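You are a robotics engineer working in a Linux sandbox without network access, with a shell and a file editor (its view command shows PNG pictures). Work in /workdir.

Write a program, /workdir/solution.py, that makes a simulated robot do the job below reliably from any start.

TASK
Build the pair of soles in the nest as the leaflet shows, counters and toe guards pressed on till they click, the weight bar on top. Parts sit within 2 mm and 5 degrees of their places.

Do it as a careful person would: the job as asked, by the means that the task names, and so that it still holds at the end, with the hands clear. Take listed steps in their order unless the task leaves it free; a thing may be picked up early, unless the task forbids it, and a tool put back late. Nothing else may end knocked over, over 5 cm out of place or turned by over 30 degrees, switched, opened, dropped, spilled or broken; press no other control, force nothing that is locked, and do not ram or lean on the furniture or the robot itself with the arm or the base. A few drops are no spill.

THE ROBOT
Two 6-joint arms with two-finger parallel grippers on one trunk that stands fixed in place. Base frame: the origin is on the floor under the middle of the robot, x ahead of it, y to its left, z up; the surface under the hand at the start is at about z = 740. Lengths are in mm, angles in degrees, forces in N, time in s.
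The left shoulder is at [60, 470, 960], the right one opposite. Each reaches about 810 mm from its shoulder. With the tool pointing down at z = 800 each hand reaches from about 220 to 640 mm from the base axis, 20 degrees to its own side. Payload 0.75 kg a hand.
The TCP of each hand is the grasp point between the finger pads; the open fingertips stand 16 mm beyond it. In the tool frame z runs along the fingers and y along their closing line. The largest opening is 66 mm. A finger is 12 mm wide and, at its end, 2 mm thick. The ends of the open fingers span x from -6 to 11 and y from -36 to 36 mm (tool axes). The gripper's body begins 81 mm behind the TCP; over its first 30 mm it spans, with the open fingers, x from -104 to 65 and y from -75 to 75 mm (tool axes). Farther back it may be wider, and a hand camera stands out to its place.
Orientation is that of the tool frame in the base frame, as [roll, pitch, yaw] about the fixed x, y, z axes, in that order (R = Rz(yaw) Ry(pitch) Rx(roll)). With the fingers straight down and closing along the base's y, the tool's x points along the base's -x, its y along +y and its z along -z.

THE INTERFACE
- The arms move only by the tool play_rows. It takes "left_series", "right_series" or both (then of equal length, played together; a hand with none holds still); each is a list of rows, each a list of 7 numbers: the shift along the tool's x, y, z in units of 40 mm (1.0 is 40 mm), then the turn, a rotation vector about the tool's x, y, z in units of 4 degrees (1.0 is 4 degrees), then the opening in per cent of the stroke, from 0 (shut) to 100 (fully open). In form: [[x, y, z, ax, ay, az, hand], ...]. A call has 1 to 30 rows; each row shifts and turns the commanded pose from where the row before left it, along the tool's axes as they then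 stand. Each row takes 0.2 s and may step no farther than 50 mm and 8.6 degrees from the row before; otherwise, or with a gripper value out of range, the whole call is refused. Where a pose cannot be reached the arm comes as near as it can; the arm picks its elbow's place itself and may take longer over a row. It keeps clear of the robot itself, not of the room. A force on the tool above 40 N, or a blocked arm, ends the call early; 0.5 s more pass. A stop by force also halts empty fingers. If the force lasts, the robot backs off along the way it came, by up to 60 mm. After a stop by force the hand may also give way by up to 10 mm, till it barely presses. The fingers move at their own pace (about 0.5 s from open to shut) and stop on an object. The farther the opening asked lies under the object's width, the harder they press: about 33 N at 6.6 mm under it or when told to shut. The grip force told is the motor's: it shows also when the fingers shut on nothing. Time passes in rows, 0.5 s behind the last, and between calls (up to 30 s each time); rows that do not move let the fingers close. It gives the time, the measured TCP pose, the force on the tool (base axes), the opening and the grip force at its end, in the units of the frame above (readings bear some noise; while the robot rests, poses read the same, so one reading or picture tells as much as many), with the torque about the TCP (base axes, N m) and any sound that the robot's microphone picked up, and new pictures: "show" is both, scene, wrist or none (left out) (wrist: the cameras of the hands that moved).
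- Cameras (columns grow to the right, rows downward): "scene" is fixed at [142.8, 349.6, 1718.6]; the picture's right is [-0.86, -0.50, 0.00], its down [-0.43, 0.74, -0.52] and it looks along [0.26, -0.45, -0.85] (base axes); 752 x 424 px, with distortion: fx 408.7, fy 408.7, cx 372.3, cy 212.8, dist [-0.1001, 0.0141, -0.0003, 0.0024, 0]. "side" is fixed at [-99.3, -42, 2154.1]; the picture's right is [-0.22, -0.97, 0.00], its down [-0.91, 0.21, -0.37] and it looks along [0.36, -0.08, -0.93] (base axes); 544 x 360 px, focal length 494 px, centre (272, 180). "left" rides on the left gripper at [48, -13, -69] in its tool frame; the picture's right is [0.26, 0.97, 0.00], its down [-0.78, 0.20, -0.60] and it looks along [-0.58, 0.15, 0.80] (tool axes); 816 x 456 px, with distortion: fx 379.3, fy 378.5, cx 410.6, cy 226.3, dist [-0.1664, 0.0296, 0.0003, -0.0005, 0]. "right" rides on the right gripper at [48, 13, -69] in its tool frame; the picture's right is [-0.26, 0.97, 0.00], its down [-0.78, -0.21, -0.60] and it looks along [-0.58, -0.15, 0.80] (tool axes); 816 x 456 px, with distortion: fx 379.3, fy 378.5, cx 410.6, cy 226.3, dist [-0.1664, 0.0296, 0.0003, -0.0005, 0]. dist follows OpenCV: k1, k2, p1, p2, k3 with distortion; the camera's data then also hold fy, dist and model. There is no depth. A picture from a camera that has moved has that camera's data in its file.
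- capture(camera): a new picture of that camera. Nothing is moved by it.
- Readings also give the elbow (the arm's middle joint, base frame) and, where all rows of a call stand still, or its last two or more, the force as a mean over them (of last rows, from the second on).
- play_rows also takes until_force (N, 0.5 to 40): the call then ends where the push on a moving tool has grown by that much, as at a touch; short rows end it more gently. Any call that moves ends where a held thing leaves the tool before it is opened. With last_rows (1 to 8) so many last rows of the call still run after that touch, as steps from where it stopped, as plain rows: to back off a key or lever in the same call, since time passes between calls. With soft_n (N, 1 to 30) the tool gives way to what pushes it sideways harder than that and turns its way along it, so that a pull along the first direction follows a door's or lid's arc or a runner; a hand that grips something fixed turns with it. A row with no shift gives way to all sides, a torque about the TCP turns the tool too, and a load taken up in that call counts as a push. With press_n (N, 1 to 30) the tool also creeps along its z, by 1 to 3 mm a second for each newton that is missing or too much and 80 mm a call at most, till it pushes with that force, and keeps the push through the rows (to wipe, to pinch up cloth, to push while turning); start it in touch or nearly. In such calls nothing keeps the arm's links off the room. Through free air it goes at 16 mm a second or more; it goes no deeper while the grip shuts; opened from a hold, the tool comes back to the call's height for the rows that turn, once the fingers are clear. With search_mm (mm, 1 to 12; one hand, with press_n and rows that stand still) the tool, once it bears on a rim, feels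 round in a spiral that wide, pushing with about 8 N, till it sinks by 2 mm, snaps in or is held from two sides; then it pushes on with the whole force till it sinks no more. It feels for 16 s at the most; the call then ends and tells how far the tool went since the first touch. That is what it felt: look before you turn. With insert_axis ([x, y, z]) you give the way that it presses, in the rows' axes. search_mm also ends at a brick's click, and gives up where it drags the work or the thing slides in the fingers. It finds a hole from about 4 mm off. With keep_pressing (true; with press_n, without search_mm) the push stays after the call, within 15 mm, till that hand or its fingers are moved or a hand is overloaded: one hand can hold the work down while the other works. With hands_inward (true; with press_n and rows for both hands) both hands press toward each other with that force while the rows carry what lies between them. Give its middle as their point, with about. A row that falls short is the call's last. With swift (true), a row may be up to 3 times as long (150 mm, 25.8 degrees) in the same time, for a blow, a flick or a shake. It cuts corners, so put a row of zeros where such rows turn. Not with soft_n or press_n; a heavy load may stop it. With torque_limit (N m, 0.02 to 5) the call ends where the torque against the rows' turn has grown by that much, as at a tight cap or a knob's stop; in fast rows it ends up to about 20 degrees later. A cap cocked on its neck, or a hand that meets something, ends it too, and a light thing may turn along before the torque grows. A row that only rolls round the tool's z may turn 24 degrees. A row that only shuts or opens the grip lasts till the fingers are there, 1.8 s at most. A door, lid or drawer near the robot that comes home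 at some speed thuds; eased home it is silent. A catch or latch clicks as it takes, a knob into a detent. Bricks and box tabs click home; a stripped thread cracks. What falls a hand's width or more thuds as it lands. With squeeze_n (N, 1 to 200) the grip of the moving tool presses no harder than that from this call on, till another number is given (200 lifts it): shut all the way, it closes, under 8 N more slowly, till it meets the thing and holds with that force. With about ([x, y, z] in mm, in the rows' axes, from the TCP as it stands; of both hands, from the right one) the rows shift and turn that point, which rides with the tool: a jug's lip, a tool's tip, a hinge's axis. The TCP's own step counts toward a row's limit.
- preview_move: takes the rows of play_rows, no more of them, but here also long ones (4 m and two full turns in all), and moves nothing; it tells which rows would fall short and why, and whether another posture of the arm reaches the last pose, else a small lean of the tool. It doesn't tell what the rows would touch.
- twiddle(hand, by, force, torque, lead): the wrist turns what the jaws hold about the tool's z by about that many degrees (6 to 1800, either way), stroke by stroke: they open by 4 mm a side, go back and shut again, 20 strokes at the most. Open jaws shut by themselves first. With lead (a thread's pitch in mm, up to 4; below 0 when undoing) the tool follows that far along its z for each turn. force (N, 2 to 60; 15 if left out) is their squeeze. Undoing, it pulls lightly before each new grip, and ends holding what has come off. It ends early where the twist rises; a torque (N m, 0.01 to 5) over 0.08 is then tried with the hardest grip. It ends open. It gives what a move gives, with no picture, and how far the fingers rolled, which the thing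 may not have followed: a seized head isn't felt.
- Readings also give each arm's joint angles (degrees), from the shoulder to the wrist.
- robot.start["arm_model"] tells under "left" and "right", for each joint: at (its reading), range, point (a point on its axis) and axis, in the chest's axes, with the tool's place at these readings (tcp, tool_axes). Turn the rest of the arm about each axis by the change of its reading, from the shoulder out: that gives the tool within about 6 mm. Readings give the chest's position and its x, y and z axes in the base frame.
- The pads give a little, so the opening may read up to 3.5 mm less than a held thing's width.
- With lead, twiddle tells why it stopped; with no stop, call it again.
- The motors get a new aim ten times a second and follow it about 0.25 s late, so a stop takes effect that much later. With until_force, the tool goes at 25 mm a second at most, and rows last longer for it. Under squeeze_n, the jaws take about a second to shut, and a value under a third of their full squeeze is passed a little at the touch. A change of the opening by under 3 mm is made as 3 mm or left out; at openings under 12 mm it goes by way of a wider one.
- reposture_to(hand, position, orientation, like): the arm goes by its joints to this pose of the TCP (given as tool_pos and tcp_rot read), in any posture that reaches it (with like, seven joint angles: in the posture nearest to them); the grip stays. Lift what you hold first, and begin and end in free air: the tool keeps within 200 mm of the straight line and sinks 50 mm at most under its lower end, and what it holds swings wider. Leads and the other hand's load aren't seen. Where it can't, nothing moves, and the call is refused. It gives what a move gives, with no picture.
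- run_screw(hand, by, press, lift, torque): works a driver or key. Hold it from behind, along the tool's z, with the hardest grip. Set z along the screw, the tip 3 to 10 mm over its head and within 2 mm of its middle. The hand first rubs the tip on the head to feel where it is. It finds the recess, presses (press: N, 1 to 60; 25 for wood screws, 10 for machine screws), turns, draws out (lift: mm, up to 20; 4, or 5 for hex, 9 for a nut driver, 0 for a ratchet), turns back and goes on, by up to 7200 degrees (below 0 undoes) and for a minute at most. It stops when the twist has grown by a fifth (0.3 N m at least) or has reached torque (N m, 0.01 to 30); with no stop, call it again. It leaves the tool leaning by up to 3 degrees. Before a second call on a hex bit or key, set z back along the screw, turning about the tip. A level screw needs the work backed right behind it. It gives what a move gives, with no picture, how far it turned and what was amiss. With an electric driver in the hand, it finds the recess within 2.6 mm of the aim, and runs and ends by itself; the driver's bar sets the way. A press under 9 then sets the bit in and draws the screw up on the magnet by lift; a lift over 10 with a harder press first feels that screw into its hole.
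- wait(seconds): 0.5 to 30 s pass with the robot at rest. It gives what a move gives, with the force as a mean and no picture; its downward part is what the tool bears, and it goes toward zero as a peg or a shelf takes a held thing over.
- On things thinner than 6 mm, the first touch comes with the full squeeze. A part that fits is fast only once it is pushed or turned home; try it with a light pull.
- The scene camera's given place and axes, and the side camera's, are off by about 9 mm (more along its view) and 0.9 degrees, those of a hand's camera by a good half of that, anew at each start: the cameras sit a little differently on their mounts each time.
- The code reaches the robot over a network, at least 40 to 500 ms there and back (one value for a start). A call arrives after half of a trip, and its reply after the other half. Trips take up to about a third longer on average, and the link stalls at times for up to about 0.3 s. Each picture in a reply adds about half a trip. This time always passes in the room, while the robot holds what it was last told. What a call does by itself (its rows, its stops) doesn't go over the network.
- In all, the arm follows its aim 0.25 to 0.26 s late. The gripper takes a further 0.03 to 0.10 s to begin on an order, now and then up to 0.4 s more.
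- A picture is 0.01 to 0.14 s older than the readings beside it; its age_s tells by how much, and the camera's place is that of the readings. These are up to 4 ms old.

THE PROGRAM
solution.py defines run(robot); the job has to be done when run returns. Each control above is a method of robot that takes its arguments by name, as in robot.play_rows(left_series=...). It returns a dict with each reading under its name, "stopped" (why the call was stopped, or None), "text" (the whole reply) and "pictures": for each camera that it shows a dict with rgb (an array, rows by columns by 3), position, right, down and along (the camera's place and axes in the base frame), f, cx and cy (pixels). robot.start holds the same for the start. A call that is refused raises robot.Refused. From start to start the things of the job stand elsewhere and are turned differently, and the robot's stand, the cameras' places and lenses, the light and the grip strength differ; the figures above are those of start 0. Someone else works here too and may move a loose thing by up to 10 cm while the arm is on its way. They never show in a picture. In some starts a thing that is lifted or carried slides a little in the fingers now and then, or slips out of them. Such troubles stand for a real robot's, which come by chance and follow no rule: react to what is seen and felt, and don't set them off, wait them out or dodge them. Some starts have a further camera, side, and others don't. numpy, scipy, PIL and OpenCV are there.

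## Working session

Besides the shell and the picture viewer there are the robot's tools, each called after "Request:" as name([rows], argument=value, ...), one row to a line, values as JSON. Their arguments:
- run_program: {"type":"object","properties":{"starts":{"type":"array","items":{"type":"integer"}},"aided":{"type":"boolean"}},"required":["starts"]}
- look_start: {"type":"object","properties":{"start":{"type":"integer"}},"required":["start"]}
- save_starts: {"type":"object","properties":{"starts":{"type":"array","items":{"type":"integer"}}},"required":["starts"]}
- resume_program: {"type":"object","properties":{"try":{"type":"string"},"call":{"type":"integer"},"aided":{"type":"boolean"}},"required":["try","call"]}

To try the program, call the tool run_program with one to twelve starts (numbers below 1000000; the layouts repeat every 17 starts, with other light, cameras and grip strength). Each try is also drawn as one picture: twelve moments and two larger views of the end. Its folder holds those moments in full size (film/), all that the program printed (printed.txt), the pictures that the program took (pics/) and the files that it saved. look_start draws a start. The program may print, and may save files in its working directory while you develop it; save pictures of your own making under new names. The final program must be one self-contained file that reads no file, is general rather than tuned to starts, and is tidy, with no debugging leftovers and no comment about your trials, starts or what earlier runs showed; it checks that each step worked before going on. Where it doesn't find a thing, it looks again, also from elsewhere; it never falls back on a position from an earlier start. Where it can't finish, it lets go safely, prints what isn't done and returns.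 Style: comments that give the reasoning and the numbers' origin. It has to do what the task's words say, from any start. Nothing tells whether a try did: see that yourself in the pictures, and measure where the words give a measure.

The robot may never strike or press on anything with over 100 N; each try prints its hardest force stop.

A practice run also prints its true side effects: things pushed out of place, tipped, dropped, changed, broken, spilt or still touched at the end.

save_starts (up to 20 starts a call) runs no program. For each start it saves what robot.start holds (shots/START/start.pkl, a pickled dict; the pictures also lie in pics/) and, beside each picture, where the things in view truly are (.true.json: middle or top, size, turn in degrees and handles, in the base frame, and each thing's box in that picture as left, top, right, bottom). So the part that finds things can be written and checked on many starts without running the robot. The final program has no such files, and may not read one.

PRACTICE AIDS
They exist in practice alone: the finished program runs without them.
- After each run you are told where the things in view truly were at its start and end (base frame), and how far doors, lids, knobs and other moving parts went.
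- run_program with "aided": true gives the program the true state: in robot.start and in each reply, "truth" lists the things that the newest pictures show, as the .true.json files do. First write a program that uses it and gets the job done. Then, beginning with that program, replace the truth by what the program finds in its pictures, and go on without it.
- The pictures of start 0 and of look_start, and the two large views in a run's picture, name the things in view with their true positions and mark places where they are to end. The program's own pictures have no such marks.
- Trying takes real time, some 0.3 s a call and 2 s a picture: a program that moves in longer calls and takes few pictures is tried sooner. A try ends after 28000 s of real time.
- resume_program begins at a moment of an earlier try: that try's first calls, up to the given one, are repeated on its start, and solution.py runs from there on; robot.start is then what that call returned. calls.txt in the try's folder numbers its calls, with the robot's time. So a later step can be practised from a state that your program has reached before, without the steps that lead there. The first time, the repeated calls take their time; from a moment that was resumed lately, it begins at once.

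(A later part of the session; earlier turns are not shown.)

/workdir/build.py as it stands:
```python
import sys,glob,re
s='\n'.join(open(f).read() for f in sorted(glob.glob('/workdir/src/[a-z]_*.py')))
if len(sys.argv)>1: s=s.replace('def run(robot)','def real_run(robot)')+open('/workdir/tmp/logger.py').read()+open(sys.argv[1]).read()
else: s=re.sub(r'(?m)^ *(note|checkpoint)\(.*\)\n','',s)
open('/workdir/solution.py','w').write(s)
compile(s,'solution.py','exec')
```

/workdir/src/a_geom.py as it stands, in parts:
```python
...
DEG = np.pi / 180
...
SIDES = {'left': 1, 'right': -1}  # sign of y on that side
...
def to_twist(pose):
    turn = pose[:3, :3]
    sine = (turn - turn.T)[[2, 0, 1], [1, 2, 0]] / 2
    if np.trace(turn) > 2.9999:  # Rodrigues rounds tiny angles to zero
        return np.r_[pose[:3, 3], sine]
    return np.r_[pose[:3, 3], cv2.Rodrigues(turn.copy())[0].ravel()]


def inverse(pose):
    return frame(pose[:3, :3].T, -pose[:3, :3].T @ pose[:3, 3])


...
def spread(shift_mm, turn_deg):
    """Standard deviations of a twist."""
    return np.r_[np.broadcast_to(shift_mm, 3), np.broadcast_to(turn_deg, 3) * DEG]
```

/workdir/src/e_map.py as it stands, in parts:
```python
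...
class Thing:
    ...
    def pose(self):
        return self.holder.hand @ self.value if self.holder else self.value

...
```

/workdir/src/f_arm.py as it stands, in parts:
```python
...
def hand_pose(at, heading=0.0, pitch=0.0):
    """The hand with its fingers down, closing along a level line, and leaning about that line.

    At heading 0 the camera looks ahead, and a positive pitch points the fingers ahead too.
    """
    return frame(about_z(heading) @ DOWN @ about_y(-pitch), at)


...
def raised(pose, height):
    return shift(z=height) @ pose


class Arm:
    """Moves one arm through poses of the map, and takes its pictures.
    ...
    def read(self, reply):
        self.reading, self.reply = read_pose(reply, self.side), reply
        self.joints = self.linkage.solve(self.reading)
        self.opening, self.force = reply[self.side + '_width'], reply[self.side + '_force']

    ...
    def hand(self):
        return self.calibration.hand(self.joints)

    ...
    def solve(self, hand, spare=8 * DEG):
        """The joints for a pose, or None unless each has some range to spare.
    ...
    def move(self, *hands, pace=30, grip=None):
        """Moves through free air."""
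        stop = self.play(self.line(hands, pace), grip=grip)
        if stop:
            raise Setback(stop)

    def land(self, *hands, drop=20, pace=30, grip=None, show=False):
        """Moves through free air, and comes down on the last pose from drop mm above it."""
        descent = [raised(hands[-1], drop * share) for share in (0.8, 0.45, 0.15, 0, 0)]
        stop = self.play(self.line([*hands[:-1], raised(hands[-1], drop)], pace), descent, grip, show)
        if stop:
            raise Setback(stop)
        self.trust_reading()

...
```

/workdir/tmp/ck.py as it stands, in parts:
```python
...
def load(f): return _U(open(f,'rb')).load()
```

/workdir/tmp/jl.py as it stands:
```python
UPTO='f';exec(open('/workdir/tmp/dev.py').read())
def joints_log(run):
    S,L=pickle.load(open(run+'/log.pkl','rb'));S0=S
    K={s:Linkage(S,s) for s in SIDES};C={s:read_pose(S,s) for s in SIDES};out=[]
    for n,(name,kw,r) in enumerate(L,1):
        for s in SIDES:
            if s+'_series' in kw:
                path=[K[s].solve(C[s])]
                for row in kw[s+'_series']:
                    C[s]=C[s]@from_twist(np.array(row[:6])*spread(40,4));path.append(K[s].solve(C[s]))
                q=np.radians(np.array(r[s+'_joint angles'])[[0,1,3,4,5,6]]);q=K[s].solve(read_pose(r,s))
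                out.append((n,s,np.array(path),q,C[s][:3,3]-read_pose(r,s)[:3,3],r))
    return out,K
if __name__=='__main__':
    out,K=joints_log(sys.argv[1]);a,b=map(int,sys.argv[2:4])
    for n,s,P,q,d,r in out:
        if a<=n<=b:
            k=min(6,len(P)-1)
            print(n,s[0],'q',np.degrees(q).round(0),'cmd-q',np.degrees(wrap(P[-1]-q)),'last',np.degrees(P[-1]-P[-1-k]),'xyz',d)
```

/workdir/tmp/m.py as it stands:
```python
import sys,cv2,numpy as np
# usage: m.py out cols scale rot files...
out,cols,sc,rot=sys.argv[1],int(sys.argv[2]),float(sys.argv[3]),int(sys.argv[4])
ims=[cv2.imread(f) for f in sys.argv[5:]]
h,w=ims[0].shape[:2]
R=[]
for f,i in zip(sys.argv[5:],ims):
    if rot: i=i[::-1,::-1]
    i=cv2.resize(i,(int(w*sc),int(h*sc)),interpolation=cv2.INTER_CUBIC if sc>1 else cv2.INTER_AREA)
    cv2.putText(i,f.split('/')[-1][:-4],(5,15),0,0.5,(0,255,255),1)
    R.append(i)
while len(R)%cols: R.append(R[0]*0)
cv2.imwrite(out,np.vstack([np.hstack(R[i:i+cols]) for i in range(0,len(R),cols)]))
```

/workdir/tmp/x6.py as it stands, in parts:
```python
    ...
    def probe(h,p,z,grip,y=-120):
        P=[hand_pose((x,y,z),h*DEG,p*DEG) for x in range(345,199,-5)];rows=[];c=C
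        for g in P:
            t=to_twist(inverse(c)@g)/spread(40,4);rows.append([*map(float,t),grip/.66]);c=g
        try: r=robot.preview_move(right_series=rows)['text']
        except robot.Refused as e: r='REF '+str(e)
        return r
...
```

Request:
run_program(starts=[1,2,3])

```text
start 1: the program ran to its end; ended at 193 s after 202 calls; force stops 0; side effects: none; picture: runs/015_start1/film.png
truly, at the start (base frame, mm): left outsole middle [294.0, 102.0, 745.0], turned -85.0 degrees; left midsole middle [289.0, 202.0, 747.0], turned -89.0 degrees; heel cushion middle [285.0, 405.0, 744.0], turned 44.0 degrees; ball pad middle [405.0, 412.0, 744.0], turned 168.0 degrees; side pad middle [564.0, 299.0, 744.0], turned 109.0 degrees; shank middle [680.0, 178.0, 742.0], turned 97.0 degrees; left insole middle [308.0, 301.0, 752.0], turned -92.0 degrees; right outsole middle [340.0, -307.0, 745.0], turned -96.0 degrees; right midsole middle [282.0, -419.0, 747.0], turned -92.0 degrees; heel cushion middle [524.0, -215.0, 744.0], turned 38.0 degrees; ball pad middle [614.0, -384.0, 744.0], turned 32.0 degrees; side pad middle [438.0, -426.0, 744.0], turned -95.0 degrees; shank middle [503.0, -482.0, 744.0], turned -14.0 degrees; right insole middle [280.0, -525.0, 752.0], turned -89.0 degrees; weight bar middle [467.0, -86.0, 746.0], turned -90.0 degrees; left heel counter middle [499.0, 370.0, 757.0], turned 121.0 degrees
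truly, at the end (base frame, mm): left outsole middle [294.0, 102.0, 745.0], turned -85.0 degrees; left midsole middle [289.0, 202.0, 747.0], turned -89.0 degrees; heel cushion middle [285.0, 405.0, 744.0], turned 44.0 degrees; ball pad middle [405.0, 412.0, 744.0], turned 168.0 degrees; side pad middle [564.0, 299.0, 744.0], turned 109.0 degrees; shank middle [680.0, 178.0, 742.0], turned 97.0 degrees; left insole middle [308.0, 301.0, 752.0], turned -92.0 degrees; right outsole middle [340.0, -307.0, 745.0], turned -96.0 degrees; right midsole middle [282.0, -419.0, 747.0], turned -92.0 degrees; heel cushion middle [524.0, -215.0, 744.0], turned 38.0 degrees; ball pad middle [614.0, -384.0, 744.0], turned 32.0 degrees; side pad middle [438.0, -426.0, 744.0], turned -95.0 degrees; shank middle [503.0, -482.0, 744.0], turned -14.0 degrees; right insole middle [280.0, -525.0, 752.0], turned -89.0 degrees; weight bar middle [467.0, -86.0, 746.0], turned -90.0 degrees; left heel counter middle [499.0, 370.0, 757.0], turned 121.0 degrees

start 2: the program ran to its end; ended at 246 s after 202 calls; force stops 0; side effects: none; picture: runs/015_start2/film.png
truly, at the start (base frame, mm): left outsole middle [368.0, 104.0, 745.0], turned -78.0 degrees; left midsole middle [359.0, 221.0, 747.0], turned -95.0 degrees; heel cushion middle [621.0, 342.0, 744.0], turned 2.0 degrees; ball pad middle [577.0, 89.0, 744.0], turned 71.0 degrees; side pad middle [662.0, 150.0, 744.0], turned 7.0 degrees; shank middle [317.0, 369.0, 742.0], turned 77.0 degrees; left insole middle [343.0, 313.0, 752.0], turned -90.0 degrees; right outsole middle [332.0, -317.0, 745.0], turned -99.0 degrees; right midsole middle [327.0, -429.0, 747.0], turned -91.0 degrees; heel cushion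 middle [609.0, -442.0, 744.0], turned -138.0 degrees; ball pad middle [475.0, -418.0, 744.0], turned -166.0 degrees; side pad middle [518.0, -414.0, 744.0], turned 105.0 degrees; shank middle [591.0, -236.0, 742.0], turned 99.0 degrees; right insole middle [338.0, -524.0, 752.0], turned -94.0 degrees; weight bar middle [515.0, -159.0, 746.0], turned -92.0 degrees; left heel counter middle [732.0, 164.0, 757.0], turned -174.0 degrees
truly, at the end (base frame, mm): left outsole middle [368.0, 104.0, 745.0], turned -78.0 degrees; left midsole middle [359.0, 221.0, 747.0], turned -95.0 degrees; heel cushion middle [621.0, 342.0, 744.0], turned 2.0 degrees; ball pad middle [577.0, 89.0, 744.0], turned 71.0 degrees; side pad middle [662.0, 150.0, 744.0], turned 7.0 degrees; shank middle [317.0, 369.0, 742.0], turned 77.0 degrees; left insole middle [343.0, 313.0, 752.0], turned -90.0 degrees; right outsole middle [332.0, -317.0, 745.0], turned -99.0 degrees; right midsole middle [327.0, -429.0, 747.0], turned -91.0 degrees; heel cushion middle [609.0, -442.0, 744.0], turned -138.0 degrees; ball pad middle [475.0, -418.0, 744.0], turned -166.0 degrees; side pad middle [518.0, -414.0, 744.0], turned 105.0 degrees; shank middle [591.0, -236.0, 742.0], turned 99.0 degrees; right insole middle [338.0, -524.0, 752.0], turned -94.0 degrees; weight bar middle [515.0, -159.0, 746.0], turned -92.0 degrees; left heel counter middle [732.0, 164.0, 757.0], turned -174.0 degrees

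start 3: the program ran to its end; ended at 170 s after 202 calls; force stops 0; side effects: none; picture: runs/015_start3/film.png
truly, at the start (base frame, mm): left outsole middle [285.0, 105.0, 745.0], turned -79.0 degrees; left midsole middle [265.0, 224.0, 747.0], turned -87.0 degrees; heel cushion middle [587.0, 152.0, 744.0], turned 161.0 degrees; ball pad middle [446.0, 226.0, 744.0], turned 48.0 degrees; side pad middle [485.0, 173.0, 744.0], turned 102.0 degrees; shank middle [435.0, 157.0, 742.0], turned 13.0 degrees; left insole middle [262.0, 339.0, 752.0], turned -90.0 degrees; right outsole middle [305.0, -317.0, 745.0], turned -85.0 degrees; right midsole middle [289.0, -436.0, 747.0], turned -88.0 degrees; heel cushion middle [460.0, -540.0, 744.0], turned 160.0 degrees; ball pad middle [616.0, -368.0, 744.0], turned 119.0 degrees; side pad middle [576.0, -426.0, 744.0], turned 14.0 degrees; shank middle [341.0, -262.0, 751.0], turned -131.0 degrees; right insole middle [293.0, -523.0, 752.0], turned -90.0 degrees; weight bar middle [470.0, -105.0, 746.0], turned -90.0 degrees; left heel counter middle [654.0, 245.0, 757.0], turned -55.0 degrees
truly, at the end (base frame, mm): left outsole middle [285.0, 105.0, 745.0], turned -79.0 degrees; left midsole middle [265.0, 224.0, 747.0], turned -87.0 degrees; heel cushion middle [587.0, 152.0, 744.0], turned 161.0 degrees; ball pad middle [446.0, 226.0, 744.0], turned 48.0 degrees; side pad middle [485.0, 173.0, 744.0], turned 102.0 degrees; shank middle [435.0, 157.0, 742.0], turned 13.0 degrees; left insole middle [262.0, 339.0, 752.0], turned -90.0 degrees; right outsole middle [305.0, -317.0, 745.0], turned -85.0 degrees; right midsole middle [289.0, -436.0, 747.0], turned -88.0 degrees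; heel cushion middle [460.0, -540.0, 744.0], turned 160.0 degrees; ball pad middle [616.0, -368.0, 744.0], turned 119.0 degrees; side pad middle [576.0, -426.0, 744.0], turned 14.0 degrees; shank middle [341.0, -262.0, 751.0], turned -131.0 degrees; right insole middle [293.0, -523.0, 752.0], turned -90.0 degrees; weight bar middle [470.0, -105.0, 746.0], turned -90.0 degrees; left heel counter middle [654.0, 245.0, 757.0], turned -55.0 degrees
```

```bash
cd /workdir; cat > tmp/p7.py <<'E'
import pickle,numpy as np,cv2
np.set_printoptions(precision=2,suppress=True,linewidth=250,floatmode='fixed',sign=' ')
for st in (1,2,3):
  out=pickle.load(open(f'runs/015_start{st}/exp.pkl','rb'))
  for s in ('right','left'):
    O=[o for o in out if o[0]==s];print(st,s,O[0][4])
    for j in range(6):
        A=np.degrees([[o[2][j],o[3][j]] for o in O if o[1][0]==j]);Q=np.degrees([o[3] for o in O if o[1][0]==j])
        print(' j',j+1,'e+ %.2f e- %.2f'%((A[:,0]-A[:,1])[2:10].mean(),(A[:,0]-A[:,1])[-10:-4].mean()),'dq',' '.join('%3.0f'%x for x in np.diff(A[:,1])*100),'| others sd',np.diff(Q,axis=0).std(0)[np.arange(6)!=j])
E
python tmp/p7.py
```

```text
1 right [ 44.80  17.20 106.10  -0.60  56.30  43.20]
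 j 1 e+ 0.16 e- -0.10 dq   1   2   1  16   1  12   1  13   5  -4  -1  -1 -14  -7  -6 -20 -22 -18  -0 -18  -2   0 -14  -1  -1 -13   0 -17 -18 -17  -2 | others sd [ 0.03  0.04  0.04  0.07  0.09]
 j 2 e+ 0.01 e- -2.13 dq   8   1  -1   8  -3  10   1   5   4  -1   5   2   0  -2   0  -1  -3   0   0  -6  -2  -3  -0 -37  -1   0  -2  -4  -2 -44  -5   0  -2 | others sd [ 0.04  0.05  0.09  0.10  0.12]
 j 3 e+ -0.08 e- -0.82 dq   7   5  21   3  35   3  24   2   5   3   1  -8   6  -8 -21 -31 -14  -6 -21 -12  -9 -12  -3  -8  -1 -17  -3  -3  -4  -9 -32 -11  -8 | others sd [ 0.04  0.04  0.09  0.10  0.16]
 j 4 e+ 0.22 e- -0.38 dq  34  -8  -0  -0  76  -0   1  -0  -0  -0  -0  -8 -34  -8 -35 -42 -25 -17 -26 -34 -85  -0 -15   0   0 -25   0 -25 -26 -34 -51 -33 -17 | others sd [ 0.04  0.04  0.06  0.12  0.20]
 j 5 e+ 0.50 e- -0.04 dq  19   2   1   0  35   2  -1  20   0  -1   1   2  14 -47   0   2  -6 -60  12 -14   5 -57  -0   2   1  -8   1 -36 -72  -8   6 | others sd [ 0.03  0.02  0.04  0.10  0.09]
 j 6 e+ 0.61 e- 0.18 dq  -0   8  19   0   1  12   0 132 -22  -0 -58  -1 -60 -17  17 -87 -10 -69  -1 -36 -10   5 -50   1  -8 -38  -0 -108 -52 -16  -1 | others sd [ 0.04  0.03  0.03  0.12  0.10]
1 left [ 51.30  15.50 109.80  -5.30  39.30  16.80]
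 j 1 e+ 0.33 e- 0.08 dq   3   3   2  13   2   7   2   3  26   0   0 -15 -15  -1 -11  -7 -15 -23  -8  -4 -16 -11  -5 -13  -6  -1  -0 -22  -0  -7  -1 | others sd [ 0.03  0.05  0.16  0.10  0.18]
 j 2 e+ 0.06 e- -1.94 dq   6  -1   4   3  12   2  30   2   1   1  -2  -1   3   0   1  -6   0  -1 -10  -2 -35 -12  -7  -0  -3  -1  -7  -8  -5  -9 -27 -18  -5 | others sd [ 0.03  0.05  0.12  0.09  0.11]
 j 3 e+ -0.15 e- -0.64 dq   8   3  25   8   3   6   5  -2   2   0  -2  -1  -3  -0  -1 -15 -12  -8 -19 -19 -33 -10 -10  -8  -3  -9  -3 -11  -3  -6  -5 -28 -11 | others sd [ 0.02  0.03  0.06  0.08  0.08]
 j 4 e+ -0.21 e- -0.55 dq  21  -6   5  27   5  53  12  37   6  -5 -75 -17   6 -11 -91  -4 -72  -0   7 -85 -15  -0   0   8 -17 -92   0   2  -8   3 -65 -59   1 | others sd [ 0.02  0.02  0.04  0.06  0.30]
 j 5 e+ 0.68 e- 0.15 dq   1   0   2  -2  -1  26   1  12  19  18  14  -1 -34 -13   2 -21  -1 -10 -50  11 -12 -56   0  -1   0   4 -49 -13 -28 -51  -1 | others sd [ 0.03  0.02  0.04  0.09  0.10]
 j 6 e+ 0.83 e- -0.05 dq  -0   1   3  -1  48  13  -1  63  15  -8  -0 -58  -0 -26 -23 -42 -11 -30  -1 -10 -96   2  -1   4   2 -107 -11 -48 -79 -25   0 | others sd [ 0.02  0.02  0.03  0.08  0.09]
2 right [ 44.70  17.20 106.00  -0.10  56.30  43.00]
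 j 1 e+ 0.02 e- -0.25 dq   2   7   1  13   2  12   1   1  16  -2   3 -12  -1 -16 -19 -18  -2 -13 -12  -1 -12  -2  -9 -15  -2   0 -15 -10 -13 -16  -5 | others sd [ 0.03  0.04  0.02  0.08  0.06]
 j 2 e+ 0.01 e- -2.07 dq   1   1   1  10   0   4  17  25   1  -1   1   2   2  -2   1  -8   4  -6  -4  -7 -27  -7 -10  -8   3  -1  -7 -22  -3  -1 -13 -27  -7 | others sd [ 0.02  0.05  0.07  0.15  0.07]
 j 3 e+ -0.22 e- -0.39 dq   7  36   5   3  -3   3   3  31  11   3  -1  -6 -32  -4 -22  -6 -33 -30   8  -6 -10 -32 -13 -14   3 -12  -4  -6 -11 -35 -15 -15  13 | others sd [ 0.03  0.04  0.06  0.13  0.07]
 j 4 e+ 0.27 e- -0.33 dq  17  -0   9  -8  50   9  -0  -0  60  -0 -34 -34 -42 -43   9 -34 -17 -51 -34  -8 -34   0 -34 -34   0   0   0 -34 -34 -42 -33 -43 -17 | others sd [ 0.03  0.02  0.04  0.06  0.13]
 j 5 e+ 0.39 e- -0.29 dq  -1  -1  69  27  -6   1   9   1  41   2   1   4 -61 -11   1   2   4 -64   0   0   6 -14 -12 -11 -18 -13  -7 -78  -2 -50  -2 | others sd [ 0.03  0.03  0.05  0.08  0.12]
 j 6 e+ 0.41 e- -0.06 dq  -0   0  30  22  30  20  10  30  30  -1 -49   0 -41 -40 -39   0 -30 -40 -40   0 -41   0 -41   0 -30   0 -47 -53 -59 -83  -0 | others sd [ 0.01  0.02  0.02  0.03  0.07]
2 left [ 51.40  15.70 109.50  -5.50  39.60  16.90]
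 j 1 e+ 0.34 e- 0.03 dq   9  -4  22   2   2   5   5   1   1   1   2  -9  -6 -20  -8  -8   3 -19 -10  -2 -12  -2 -14   1 -13   0 -15  -9 -29  -4 -10 | others sd [ 0.03  0.04  0.14  0.06  0.20]
 j 2 e+ 0.06 e- -2.06 dq   2   2   2   4  22   1   1   2  -1   2   2   2   3  -1  -0  -1  -1  -2  -7  -5  -3 -12 -13  -6  -3  -2  -6  -0  -6 -11 -28  -7  -8 | others sd [ 0.02  0.04  0.10  0.14  0.12]
 j 3 e+ -0.31 e- -0.79 dq  14   3  21   5   7   1   3  -6   3   5  -6  -0   2 -11 -12 -28  -3 -12 -30  -8  -5  -4   3  -9 -24  -7  -9  -4 -16  -2 -16 -23   0 | others sd [ 0.04  0.02  0.17  0.12  0.18]
 j 4 e+ -0.03 e- -0.53 dq  27   1   5  19  10   0  -3  37  57 -38 -22 -22 -22 -28 -23 -30 -38 -27 -23 -27 -32 -21   0 -27 -26 -17  -4 -17 -15 -10 -128  -2  -1 | others sd [ 0.03  0.03  0.05  0.08  0.22]
 j 5 e+ 0.93 e- 0.29 dq   0  -2  -3  -4  11  91  16  -9   2   2   3   1  -4   3 -63  -4   2   3 -62   0   0  -1 -11 -48  -2   1 -14  -3 -61 -68   2 | others sd [ 0.02  0.02  0.04  0.16  0.16]
 j 6 e+ 0.81 e- -0.08 dq  -0   0  12 -19  93   0  -1  33  17   9  -1 -36  -1 -11 -88  -0 -25  19 -13 -119 -12 -28   1 -15   4 -30   1 -104 -37 -96  19 | others sd [ 0.03  0.02  0.03  0.12  0.08]
3 right [ 44.70  17.10 106.10  -0.40  56.00  43.10]
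 j 1 e+ -0.03 e- -0.31 dq  14   1  22   2  -2  15   0  10   1   0   5  -1 -13 -13 -12   0 -21 -19 -16  -1  -5  -5 -10  -8  -8  -1  -6 -22 -15 -16  -1 | others sd [ 0.03  0.04  0.03  0.04  0.06]
 j 2 e+ 0.03 e- -1.91 dq  10   0   1   0   1  13  28   5   0   2   2   1  -2  -1   1  -1  -2  -1 -10 -12 -44  -9  -1  -0 -12  -1  -1   1   1  -7 -39  -2  -5 | others sd [ 0.03  0.04  0.10  0.09  0.09]
 j 3 e+ -0.10 e- -0.63 dq   8   2   3   2   1  25   3  22   8  -7 -10   4  -7  -8  -8  -8 -40  -8  -3 -14 -18 -22  -6  -0  -5  -2 -22  -0 -14   1 -29 -20  -5 | others sd [ 0.03  0.02  0.05  0.10  0.06]
 j 4 e+ 0.15 e- -0.26 dq   9  -0  34  43  -0  26  -0  26  -0  -8  -0  -0 -43 -33 -32 -60   0 -43   0 -42 -51  -0 -51  -0  -0 -34  -8   0 -34 -50 -51   0   0 | others sd [ 0.02  0.03  0.04  0.09  0.09]
 j 5 e+ 0.58 e- -0.11 dq   1   2  -1  27   0  -1  60   2   1   2   0 -11   0   1 -12   3 -58  -8 -13   3 -12 -12  -7 -33 -13   1   3 -39 -68 -44   0 | others sd [ 0.02  0.02  0.03  0.04  0.03]
 j 6 e+ 0.23 e- -0.36 dq   9  35  17  -1  45  73   1   7  12   0 -15  -2 -65 -10 -60 -15  -1 -14 -72  -1 -61  -9  -7  -0 -22  -1 -58 -16 -60 -112 -10 | others sd [ 0.02  0.02  0.04  0.09  0.06]
3 left [ 51.30  15.40 109.90  -5.00  39.10  16.60]
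 j 1 e+ 0.14 e- 0.06 dq   4   1  11   1  10  13  18   2   5  11 -11 -33 -17  -3 -19  -8 -13 -10 -20  -3 -13  -9  -9  -0   3   0   1  -6 -16 -25  -5 | others sd [ 0.02  0.04  0.22  0.07  0.25]
 j 2 e+ -0.16 e- -2.34 dq   3   0   7  -0   5   9   0   9   3   1  -1   1  -1   2  -1  -1  -1   2  -4  -3  -1 -11 -17  -2  -1  -1  -4 -24  -1 -10 -26 -10  -9 | others sd [ 0.03  0.04  0.09  0.10  0.11]
 j 3 e+ -0.05 e- -0.54 dq  25   5   3  19   3  15  -3  11  -1  -6   0  -7 -14  -6   0 -35 -21  -9  -2 -12  -3 -22 -11   6  -6  -0  -9 -23 -15   3 -10 -28 -13 | others sd [ 0.03  0.04  0.18  0.10  0.15]
 j 4 e+ -0.20 e- -0.53 dq   5  -0 -20  75  12  -0   5  -0  42   5 -79  35 -56  -0 -57   4 -60  -0 -65   4 -93  44 -49 -12  -1 -46  -1 -18  -0 -14 -106 -25  -0 | others sd [ 0.05  0.02  0.04  0.07  0.35]
 j 5 e+ 0.80 e- 0.16 dq  -4  10  20  16  13  24   0  38   1   2   0 -12   2   3 -52 -11 -21   0  -7   3 -14  -3 -60  -0   0   3 -19 -21 -51   2   4 | others sd [ 0.02  0.03  0.05  0.08  0.15]
 j 6 e+ 0.62 e- -0.45 dq   0  -1  34  18   0  74   2  16  -2   0  -0 -13   1   4 -59 -15   0 -78  -2 -77 -23  19 -51   2  -0 -15   1 -62 -176 -20   2 | others sd [ 0.03  0.03  0.04  0.15  0.10]
```

```bash
cd /workdir; cat > tmp/x8.py <<'E'
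def main(robot):
    arms={s:Arm(robot,s) for s in SIDES};out=[];rng=np.random.default_rng(1)
    for s,a in arms.items(): a.move(raised(a.hand,max(0,1000-a.hand[2,3])),hand_pose((330,400*SIDES[s],1000)))
    arms['right'].land(hand_pose((350,-200,860)));arms['left'].land(hand_pose((330,130,860),-40*DEG,15*DEG))
    aim={s:a.linkage.solve(a.command) for s,a in arms.items()}
    def go(ds,tag):
        kw={}
        for s,a in arms.items():
            rows=[]
            for d in ds:
                g=a.linkage.pose(aim[s]+d*DEG);t=to_twist(inverse(a.command)@g)/spread(40,4);a.command=g;rows.append([*map(float,t),100])
            kw[s+'_series']=rows
        r=robot.play_rows(**kw)
        for s,a in arms.items(): a.read(r);out.append((s,tag,aim[s]+d*DEG,a.joints,r['time_s']))
    base=np.array([.5,0,.8,1,1,1.5])
    for name,prof,same in [('a1 same',[1,1,0,0],1),('a1',[1,1,0,0],0),('a2',[2,2,0,0],0),('a2 same',[2,2,0,0],1),('short',[1.3,0],0),('ramp',[2,2,1.3,.6,0,0],0),('neg',[-1.3,-1.3,0,0],0),('a4',[3.5,3.5,0,0],0),('ring',[2,2,-1,-1,.6,.6,-.4,-.4,.25,.25,0],0)]:
        for k in range(13):
            o=rng.normal(0,.3,6)*base*(1-same)
            go([o-base*p for p in prof],name)
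    pickle.dump(out,open('exp.pkl','wb'))
E
python build.py tmp/x8.py
```

```text
(no output)
```

Request:
run_program(starts=[1,2])

```text
start 1: the program ran to its end; ended at 150 s after 96 calls; force stops 0; side effects: none; picture: runs/016_start1/film.png
truly, at the start (base frame, mm): left outsole middle [294.0, 102.0, 745.0], turned -85.0 degrees; left midsole middle [289.0, 202.0, 747.0], turned -89.0 degrees; heel cushion middle [285.0, 405.0, 744.0], turned 44.0 degrees; ball pad middle [405.0, 412.0, 744.0], turned 168.0 degrees; side pad middle [564.0, 299.0, 744.0], turned 109.0 degrees; shank middle [680.0, 178.0, 742.0], turned 97.0 degrees; left insole middle [308.0, 301.0, 752.0], turned -92.0 degrees; right outsole middle [340.0, -307.0, 745.0], turned -96.0 degrees; right midsole middle [282.0, -419.0, 747.0], turned -92.0 degrees; heel cushion middle [524.0, -215.0, 744.0], turned 38.0 degrees; ball pad middle [614.0, -384.0, 744.0], turned 32.0 degrees; side pad middle [438.0, -426.0, 744.0], turned -95.0 degrees; shank middle [503.0, -482.0, 744.0], turned -14.0 degrees; right insole middle [280.0, -525.0, 752.0], turned -89.0 degrees; weight bar middle [467.0, -86.0, 746.0], turned -90.0 degrees; left heel counter middle [499.0, 370.0, 757.0], turned 121.0 degrees
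truly, at the end (base frame, mm): left outsole middle [294.0, 102.0, 745.0], turned -85.0 degrees; left midsole middle [289.0, 202.0, 747.0], turned -89.0 degrees; heel cushion middle [285.0, 405.0, 744.0], turned 44.0 degrees; ball pad middle [405.0, 412.0, 744.0], turned 168.0 degrees; side pad middle [564.0, 299.0, 744.0], turned 109.0 degrees; shank middle [680.0, 178.0, 742.0], turned 97.0 degrees; left insole middle [308.0, 301.0, 752.0], turned -92.0 degrees; right outsole middle [340.0, -307.0, 745.0], turned -96.0 degrees; right midsole middle [282.0, -419.0, 747.0], turned -92.0 degrees; heel cushion middle [524.0, -215.0, 744.0], turned 38.0 degrees; ball pad middle [614.0, -384.0, 744.0], turned 32.0 degrees; side pad middle [438.0, -426.0, 744.0], turned -95.0 degrees; shank middle [503.0, -482.0, 744.0], turned -14.0 degrees; right insole middle [280.0, -525.0, 752.0], turned -89.0 degrees; weight bar middle [467.0, -86.0, 746.0], turned -90.0 degrees; left heel counter middle [499.0, 370.0, 757.0], turned 121.0 degrees
olution.py", line 1783, in run
    try: main(R)
         ~~~~^^^
  File "solution.py", line 1806, in main
    go([o-base*p for p in prof],name)
    ~~^^^^^^^^^^^^^^^^^^^^^^^^^^^^^^^
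  File "solution.py", line 1800, in go
    r=robot.play_rows(**kw)
  File "solution.py", line 1740, in f
    d=getattr(s.r,name)(**kw);s.n+=1;s.t=d.get('time_s',s.t)
           ~~~~~~~~~~~~^^
Refused: row 1 steps farther than a row can; nothing moved

cpu 0.257495704 sim 150.0

start 2: the program ran to its end; ended at 174 s after 96 calls; force stops 0; side effects: none; picture: runs/016_start2/film.png
truly, at the start (base frame, mm): left outsole middle [368.0, 104.0, 745.0], turned -78.0 degrees; left midsole middle [359.0, 221.0, 747.0], turned -95.0 degrees; heel cushion middle [621.0, 342.0, 744.0], turned 2.0 degrees; ball pad middle [577.0, 89.0, 744.0], turned 71.0 degrees; side pad middle [662.0, 150.0, 744.0], turned 7.0 degrees; shank middle [317.0, 369.0, 742.0], turned 77.0 degrees; left insole middle [343.0, 313.0, 752.0], turned -90.0 degrees; right outsole middle [332.0, -317.0, 745.0], turned -99.0 degrees; right midsole middle [327.0, -429.0, 747.0], turned -91.0 degrees; heel cushion middle [609.0, -442.0, 744.0], turned -138.0 degrees; ball pad middle [475.0, -418.0, 744.0], turned -166.0 degrees; side pad middle [518.0, -414.0, 744.0], turned 105.0 degrees; shank middle [591.0, -236.0, 742.0], turned 99.0 degrees; right insole middle [338.0, -524.0, 752.0], turned -94.0 degrees; weight bar middle [515.0, -159.0, 746.0], turned -92.0 degrees; left heel counter middle [732.0, 164.0, 757.0], turned -174.0 degrees
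truly, at the end (base frame, mm): left outsole middle [368.0, 104.0, 745.0], turned -78.0 degrees; left midsole middle [359.0, 221.0, 747.0], turned -95.0 degrees; heel cushion middle [621.0, 342.0, 744.0], turned 2.0 degrees; ball pad middle [577.0, 89.0, 744.0], turned 71.0 degrees; side pad middle [662.0, 150.0, 744.0], turned 7.0 degrees; shank middle [317.0, 369.0, 742.0], turned 77.0 degrees; left insole middle [343.0, 313.0, 752.0], turned -90.0 degrees; right outsole middle [332.0, -317.0, 745.0], turned -99.0 degrees; right midsole middle [327.0, -429.0, 747.0], turned -91.0 degrees; heel cushion middle [609.0, -442.0, 744.0], turned -138.0 degrees; ball pad middle [475.0, -418.0, 744.0], turned -166.0 degrees; side pad middle [518.0, -414.0, 744.0], turned 105.0 degrees; shank middle [591.0, -236.0, 742.0], turned 99.0 degrees; right insole middle [338.0, -524.0, 752.0], turned -94.0 degrees; weight bar middle [515.0, -159.0, 746.0], turned -92.0 degrees; left heel counter middle [732.0, 164.0, 757.0], turned -174.0 degrees
olution.py", line 1783, in run
    try: main(R)
         ~~~~^^^
  File "solution.py", line 1806, in main
    go([o-base*p for p in prof],name)
    ~~^^^^^^^^^^^^^^^^^^^^^^^^^^^^^^^
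  File "solution.py", line 1800, in go
    r=robot.play_rows(**kw)
  File "solution.py", line 1740, in f
    d=getattr(s.r,name)(**kw);s.n+=1;s.t=d.get('time_s',s.t)
           ~~~~~~~~~~~~^^
Refused: row 1 steps farther than a row can; nothing moved

cpu 0.266701434 sim 173.6
```

```bash
cd /workdir; cat > tmp/p8.py <<'E'
import pickle,numpy as np,cv2,sys,glob
np.set_printoptions(precision=2,suppress=True,linewidth=250,floatmode='fixed',sign=' ')
R={}
for f in sorted(glob.glob(f'runs/{sys.argv[1]}_*/exp.pkl')):
  out=pickle.load(open(f,'rb'))
  for s in ('right','left'):
    for tag in dict.fromkeys(o[1] for o in out):
        E=np.degrees([o[2]-o[3] for o in out if o[0]==s and o[1]==tag])[1:]
        R.setdefault(tag,[]).append((E.mean(0),E.std(0,ddof=1)))
for tag,v in R.items():
    v=np.array(v);print('%-8s sd'%tag,np.sqrt((v[:,1]**2).mean(0)),'means',*v[:,0])
E
python tmp/p8.py 016
```

```text
(no output)
```

```bash
cd /workdir; cat > tmp/p8.py <<'E'
exec(open('/workdir/tmp/jl.py').read().split("if __name__")[0])
np.set_printoptions(precision=2,suppress=True,linewidth=250,floatmode='fixed',sign=' ')
R={}
for run in sorted(glob.glob('runs/016_*')):
    out,K=joints_log(run)
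    for s in SIDES:
        O=[o for o in out if o[1]==s][-91:]
        for k,tag in enumerate(['a1 same','a1','a2','a2 same','short','ramp','neg']):
            E=np.degrees([o[2][-1]-o[3] for o in O[13*k+1:13*k+13]])
            R.setdefault(tag,[]).append((E.mean(0),E.std(0,ddof=1)))
            if run[-1]=='1' and k in(0,2,3): print(tag,s,E.T)
for tag,v in R.items():
    v=np.array(v);print('%-8s sd'%tag,np.sqrt((v[:,1]**2).mean(0)),'means',*v[:,0])
E
python tmp/p8.py
```

```text
a1 same left [[ 0.13  0.21  0.10  0.03  0.01  0.11  0.19  0.17  0.17  0.29  0.21  0.12]
 [ 0.80  0.83  0.79  0.83  0.78  0.77  0.80  0.83  0.73  0.73  0.77  0.75]
 [ 0.28 -0.07 -0.03 -0.05 -0.08  0.09  0.10  0.01  0.19  0.25  0.19  0.23]
 [ 0.29  0.28  0.42  0.45  0.36  0.40  0.42  0.29  0.31  0.31  0.22  0.56]
 [-0.10  0.43  0.25  0.33  0.09  0.14  0.00  0.25  0.38  0.21 -0.10 -0.05]
 [ 0.12  0.22  0.01 -0.18 -0.31 -0.26 -0.19 -0.02  0.05  0.16  0.07 -0.28]]
a2 left [[ 0.17  0.37  0.40  0.54  0.59  0.54  0.40  0.14  0.26  0.19  0.11  0.30]
 [ 0.58  0.57  0.52  0.54  0.48  0.49  0.51  0.48  0.49  0.53  0.53  0.53]
 [ 0.37  0.41  0.63  0.45  0.44  0.35 -0.09  0.02  0.10  0.04  0.48  0.19]
 [ 0.21  0.25  0.06  0.03 -0.17 -0.09  0.03  0.18  0.19  0.12  0.35  0.03]
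 [ 0.42  0.16  0.32  0.12  0.18  0.10  0.53  0.49  0.22  0.62  0.10  0.17]
 [ 0.29  0.19  0.63  0.70  0.84  0.97  0.63 -0.14  0.10  0.17  0.11  0.64]]
a2 same left [[ 0.10  0.03  0.07  0.34  0.18  0.18  0.20  0.09  0.16  0.06  0.06  0.10]
 [ 0.48  0.48  0.50  0.47  0.45  0.49  0.48  0.52  0.50  0.55  0.52  0.55]
 [ 0.37  0.44  0.09  0.57  0.57  0.02  0.18 -0.32  0.04 -0.22 -0.00 -0.11]
 [ 0.25  0.46  0.61  0.09  0.61 -0.07  0.11  0.31  0.25  0.27  0.41  0.24]
 [ 0.02  0.20  0.45 -0.10 -0.08  0.10  0.19  0.58  0.02  0.24  0.50  0.43]
 [-0.06 -0.19 -0.26  0.39 -0.07  0.39  0.36  0.12  0.21  0.12 -0.00  0.27]]
a1 same right [[ 0.09  0.04  0.11  0.09  0.01 -0.01 -0.08  0.08 -0.10 -0.20  0.03 -0.01]
 [ 0.39  0.40  0.39  0.34  0.32  0.34  0.32  0.34  0.33  0.30  0.29  0.27]
 [ 0.31  0.32  0.42  0.46  0.34  0.30  0.32  0.09  0.05  0.09  0.08 -0.00]
 [ 0.73  0.66  0.82  0.82  0.99  0.81  0.91  0.48  0.83  0.83  0.83  1.00]
 [ 0.24 -0.28 -0.09 -0.21  0.08  0.23  0.03  0.29  0.35  0.19  0.22  0.32]
 [-0.21 -0.22 -0.34  0.04 -0.34 -0.06 -0.38  0.01 -0.56 -0.57 -0.33 -0.57]]
a2 right [[ 0.24 -0.14 -0.03 -0.04 -0.16 -0.08  0.02 -0.00 -0.08  0.01  0.14 -0.12]
 [ 0.23  0.27  0.32  0.27  0.22  0.25  0.21  0.19  0.21  0.21  0.18  0.21]
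 [-0.06  0.24  0.32  0.49  0.51  0.38  0.75  0.47  0.33  0.46 -0.07  0.21]
 [ 0.56  0.87  0.73  0.93  0.87  0.86  0.93  0.87  0.90  0.76  0.57  0.93]
 [ 0.04 -0.23 -0.07 -0.22 -0.08  0.03 -0.26 -0.25  0.18 -0.18  0.29  0.29]
 [-0.07 -0.44 -0.38 -0.37 -0.24 -0.49 -0.39 -0.40 -0.37 -0.19  0.12 -0.42]]
a2 same right [[-0.08  0.08 -0.05 -0.18  0.07  0.11 -0.11 -0.01 -0.04  0.00 -0.01 -0.18]
 [ 0.22  0.26  0.27  0.26  0.22  0.22  0.27  0.17  0.20  0.25  0.24  0.26]
 [-0.08  0.34  0.12 -0.07  0.08  0.08 -0.13  0.17 -0.07  0.10  0.01  0.03]
 [ 0.76  0.84  0.75  0.84  0.83  0.75  0.92  0.67  0.67  0.67  0.75  0.76]
 [ 0.23 -0.29 -0.01  0.12  0.15  0.21  0.39 -0.03  0.17 -0.05  0.13 -0.05]
 [-0.51 -0.39 -0.07 -0.65 -0.00 -0.21 -0.23 -0.28 -0.31 -0.07 -0.13 -0.30]]
a1 same  sd [ 0.07  0.05  0.14  0.13  0.17  0.19] means [ 0.14  0.78  0.09  0.36  0.15 -0.05] [ 0.01  0.34  0.23  0.81  0.11 -0.30] [ 0.13  0.66  0.23  0.11  0.14  0.24] [ 0.05  0.34  0.15  0.39  0.19 -0.08]
a1       sd [ 0.07  0.04  0.14  0.15  0.21  0.23] means [ 0.16  0.63  0.26  0.37  0.15  0.07] [-0.02  0.27  0.04  0.81  0.07 -0.34] [ 0.15  0.49  0.20  0.02  0.19  0.34] [ 0.06  0.18  0.09  0.32  0.20 -0.03]
a2       sd [ 0.12  0.03  0.19  0.17  0.17  0.27] means [ 0.33  0.52  0.28  0.10  0.29  0.43] [-0.02  0.23  0.34  0.81 -0.04 -0.30] [ 0.20  0.41  0.35 -0.01  0.13  0.31] [ 0.06  0.08  0.09  0.39  0.24  0.03]
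a2 same  sd [ 0.09  0.03  0.20  0.13  0.19  0.19] means [ 0.13  0.50  0.13  0.30  0.21  0.11] [-0.03  0.24  0.05  0.77  0.08 -0.26] [ 0.14  0.34  0.34 -0.02  0.14  0.29] [ 0.05  0.06 -0.06  0.35  0.22 -0.01]
short    sd [ 0.09  0.02  0.17  0.16  0.15  0.22] means [ 0.19  0.52  0.21  0.25  0.10  0.30] [-0.05  0.27 -0.12  0.83  0.21 -0.31] [ 0.09  0.29  0.42  0.05  0.01  0.19] [ 0.11  0.11 -0.24  0.30  0.36  0.04]
ramp     sd [ 0.09  0.02  0.16  0.19  0.19  0.24] means [ 0.10  0.51  0.31  0.35 -0.02 -0.04] [-0.02  0.28  0.08  0.83  0.04 -0.30] [-0.02  0.24  0.50  0.13 -0.01 -0.01] [ 0.09  0.13 -0.09  0.36  0.20 -0.10]
neg      sd [ 0.10  0.03  0.16  0.13  0.17  0.21] means [-0.15  0.52 -0.48  0.08 -0.52 -0.26] [-0.19  0.30 -0.64  0.52 -0.43 -0.54] [-0.24  0.22 -0.23 -0.21 -0.45 -0.22] [-0.23  0.14 -0.69  0.11 -0.27 -0.50]
```

```bash
cd /workdir; for d in runs/009_* runs/012_* runs/015_* runs/016_*; do echo $d $(stat -c %y $d/solution.py | cut -c12-19) $(stat -c %w $d/out.txt | cut -c12-19) $(stat -c %y $d/out.txt | cut -c12-19) $(stat -c %y $d/film.png | cut -c12-19) $(tail -1 $d/out.txt); done; python - <<'E'
import pickle
P=pickle.load(open('/workdir/runs/014_start4/probe.pkl','rb'))
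print(P[4][:4],P[4][4][:900]);print(P[0][:4],P[0][4][:500])
E
```

```text
runs/009_start0 13:08:29 13:08:30 13:10:57 00:00:00 right [ 0.3 0.2 -1.5] 69.2
runs/009_start1 13:09:23 13:09:24 13:11:45 00:00:00 right [-0.2 -0.6 -0.8] 72.3
runs/009_start2 13:08:32 13:08:33 13:11:06 00:00:00 right [-0.1 -0.3 -1.3] 80.0
runs/009_start3 13:10:15 13:10:16 13:12:32 00:00:00 right [ 0. -0.3 -2.1] 69.7
runs/009_start4 13:08:32 13:08:33 13:11:06 00:00:00 right [ 0. -0.4 -2.9] 72.4
runs/009_start5 13:09:26 13:09:26 13:11:58 00:00:00 right [-0.5 0.1 -1.6] 83.3
runs/009_start6 13:09:26 13:09:27 13:11:53 00:00:00 right [-0.3 -0.6 -1.4] 77.7
runs/009_start7 13:08:31 13:08:32 13:11:07 00:00:00 right [ 0.6 -2.7 -0.8] 74.6
runs/009_start8 13:09:27 13:09:28 13:11:49 00:00:00 right [-0.3 0.7 -0.9] 69.6
runs/012_start4 14:27:55 14:27:56 15:02:26 00:00:00 cpu 142.803216298 sim 835.8
runs/012_start5 14:27:55 14:27:56 15:09:12 00:00:00 cpu 136.829193008 sim 1065.1
runs/012_start6 14:27:54 14:27:56 14:37:56 00:00:00 cpu 118.729851625 sim 257.2
runs/015_start1 15:24:02 15:24:03 15:28:47 00:00:00 cpu 0.36790358000000006 sim 193.0
runs/015_start2 15:24:01 15:24:02 15:29:46 00:00:00 cpu 0.41276826699999997 sim 245.5
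runs/015_start3 15:23:59 15:24:00 15:28:15 00:00:00 cpu 0.346417019 sim 170.1
runs/016_start1 15:32:15 15:32:17 15:34:35 00:00:00 Refused: row 1 steps farther than a row can; nothing moved
runs/016_start2 15:32:16 15:32:17 15:35:00 00:00:00 Refused: row 1 steps farther than a row can; nothing moved
(0, 0, 764, 60) right hand would fall short: row 24, 25, 26, 27, 28, 29, 30 (row 24: the arm would meet the robot's body; short by 3.0 mm and 0.0 degrees; no clear posture reaches the last pose from here; it does with the tool turned by [-11.0, 11.0, 0.0] degrees about the base axes)
(0, -20, 764, 60) every row is in reach
```

```bash
cd /workdir; ls runs/012_start5/pics | head -5; ls runs/012_start5/pics | wc -l; python tmp/m.py tmp/a.png 2 1 0 runs/012_start5/o/0120.jpg runs/012_start5/o/0139.jpg runs/012_start5/o/0189.jpg runs/012_start5/o/0255.jpg runs/012_start5/o/0263.jpg runs/012_start5/o/0303.jpg
```

```text
000_left.json
000_left.png
000_right.json
000_right.png
000_scene.json
310
```

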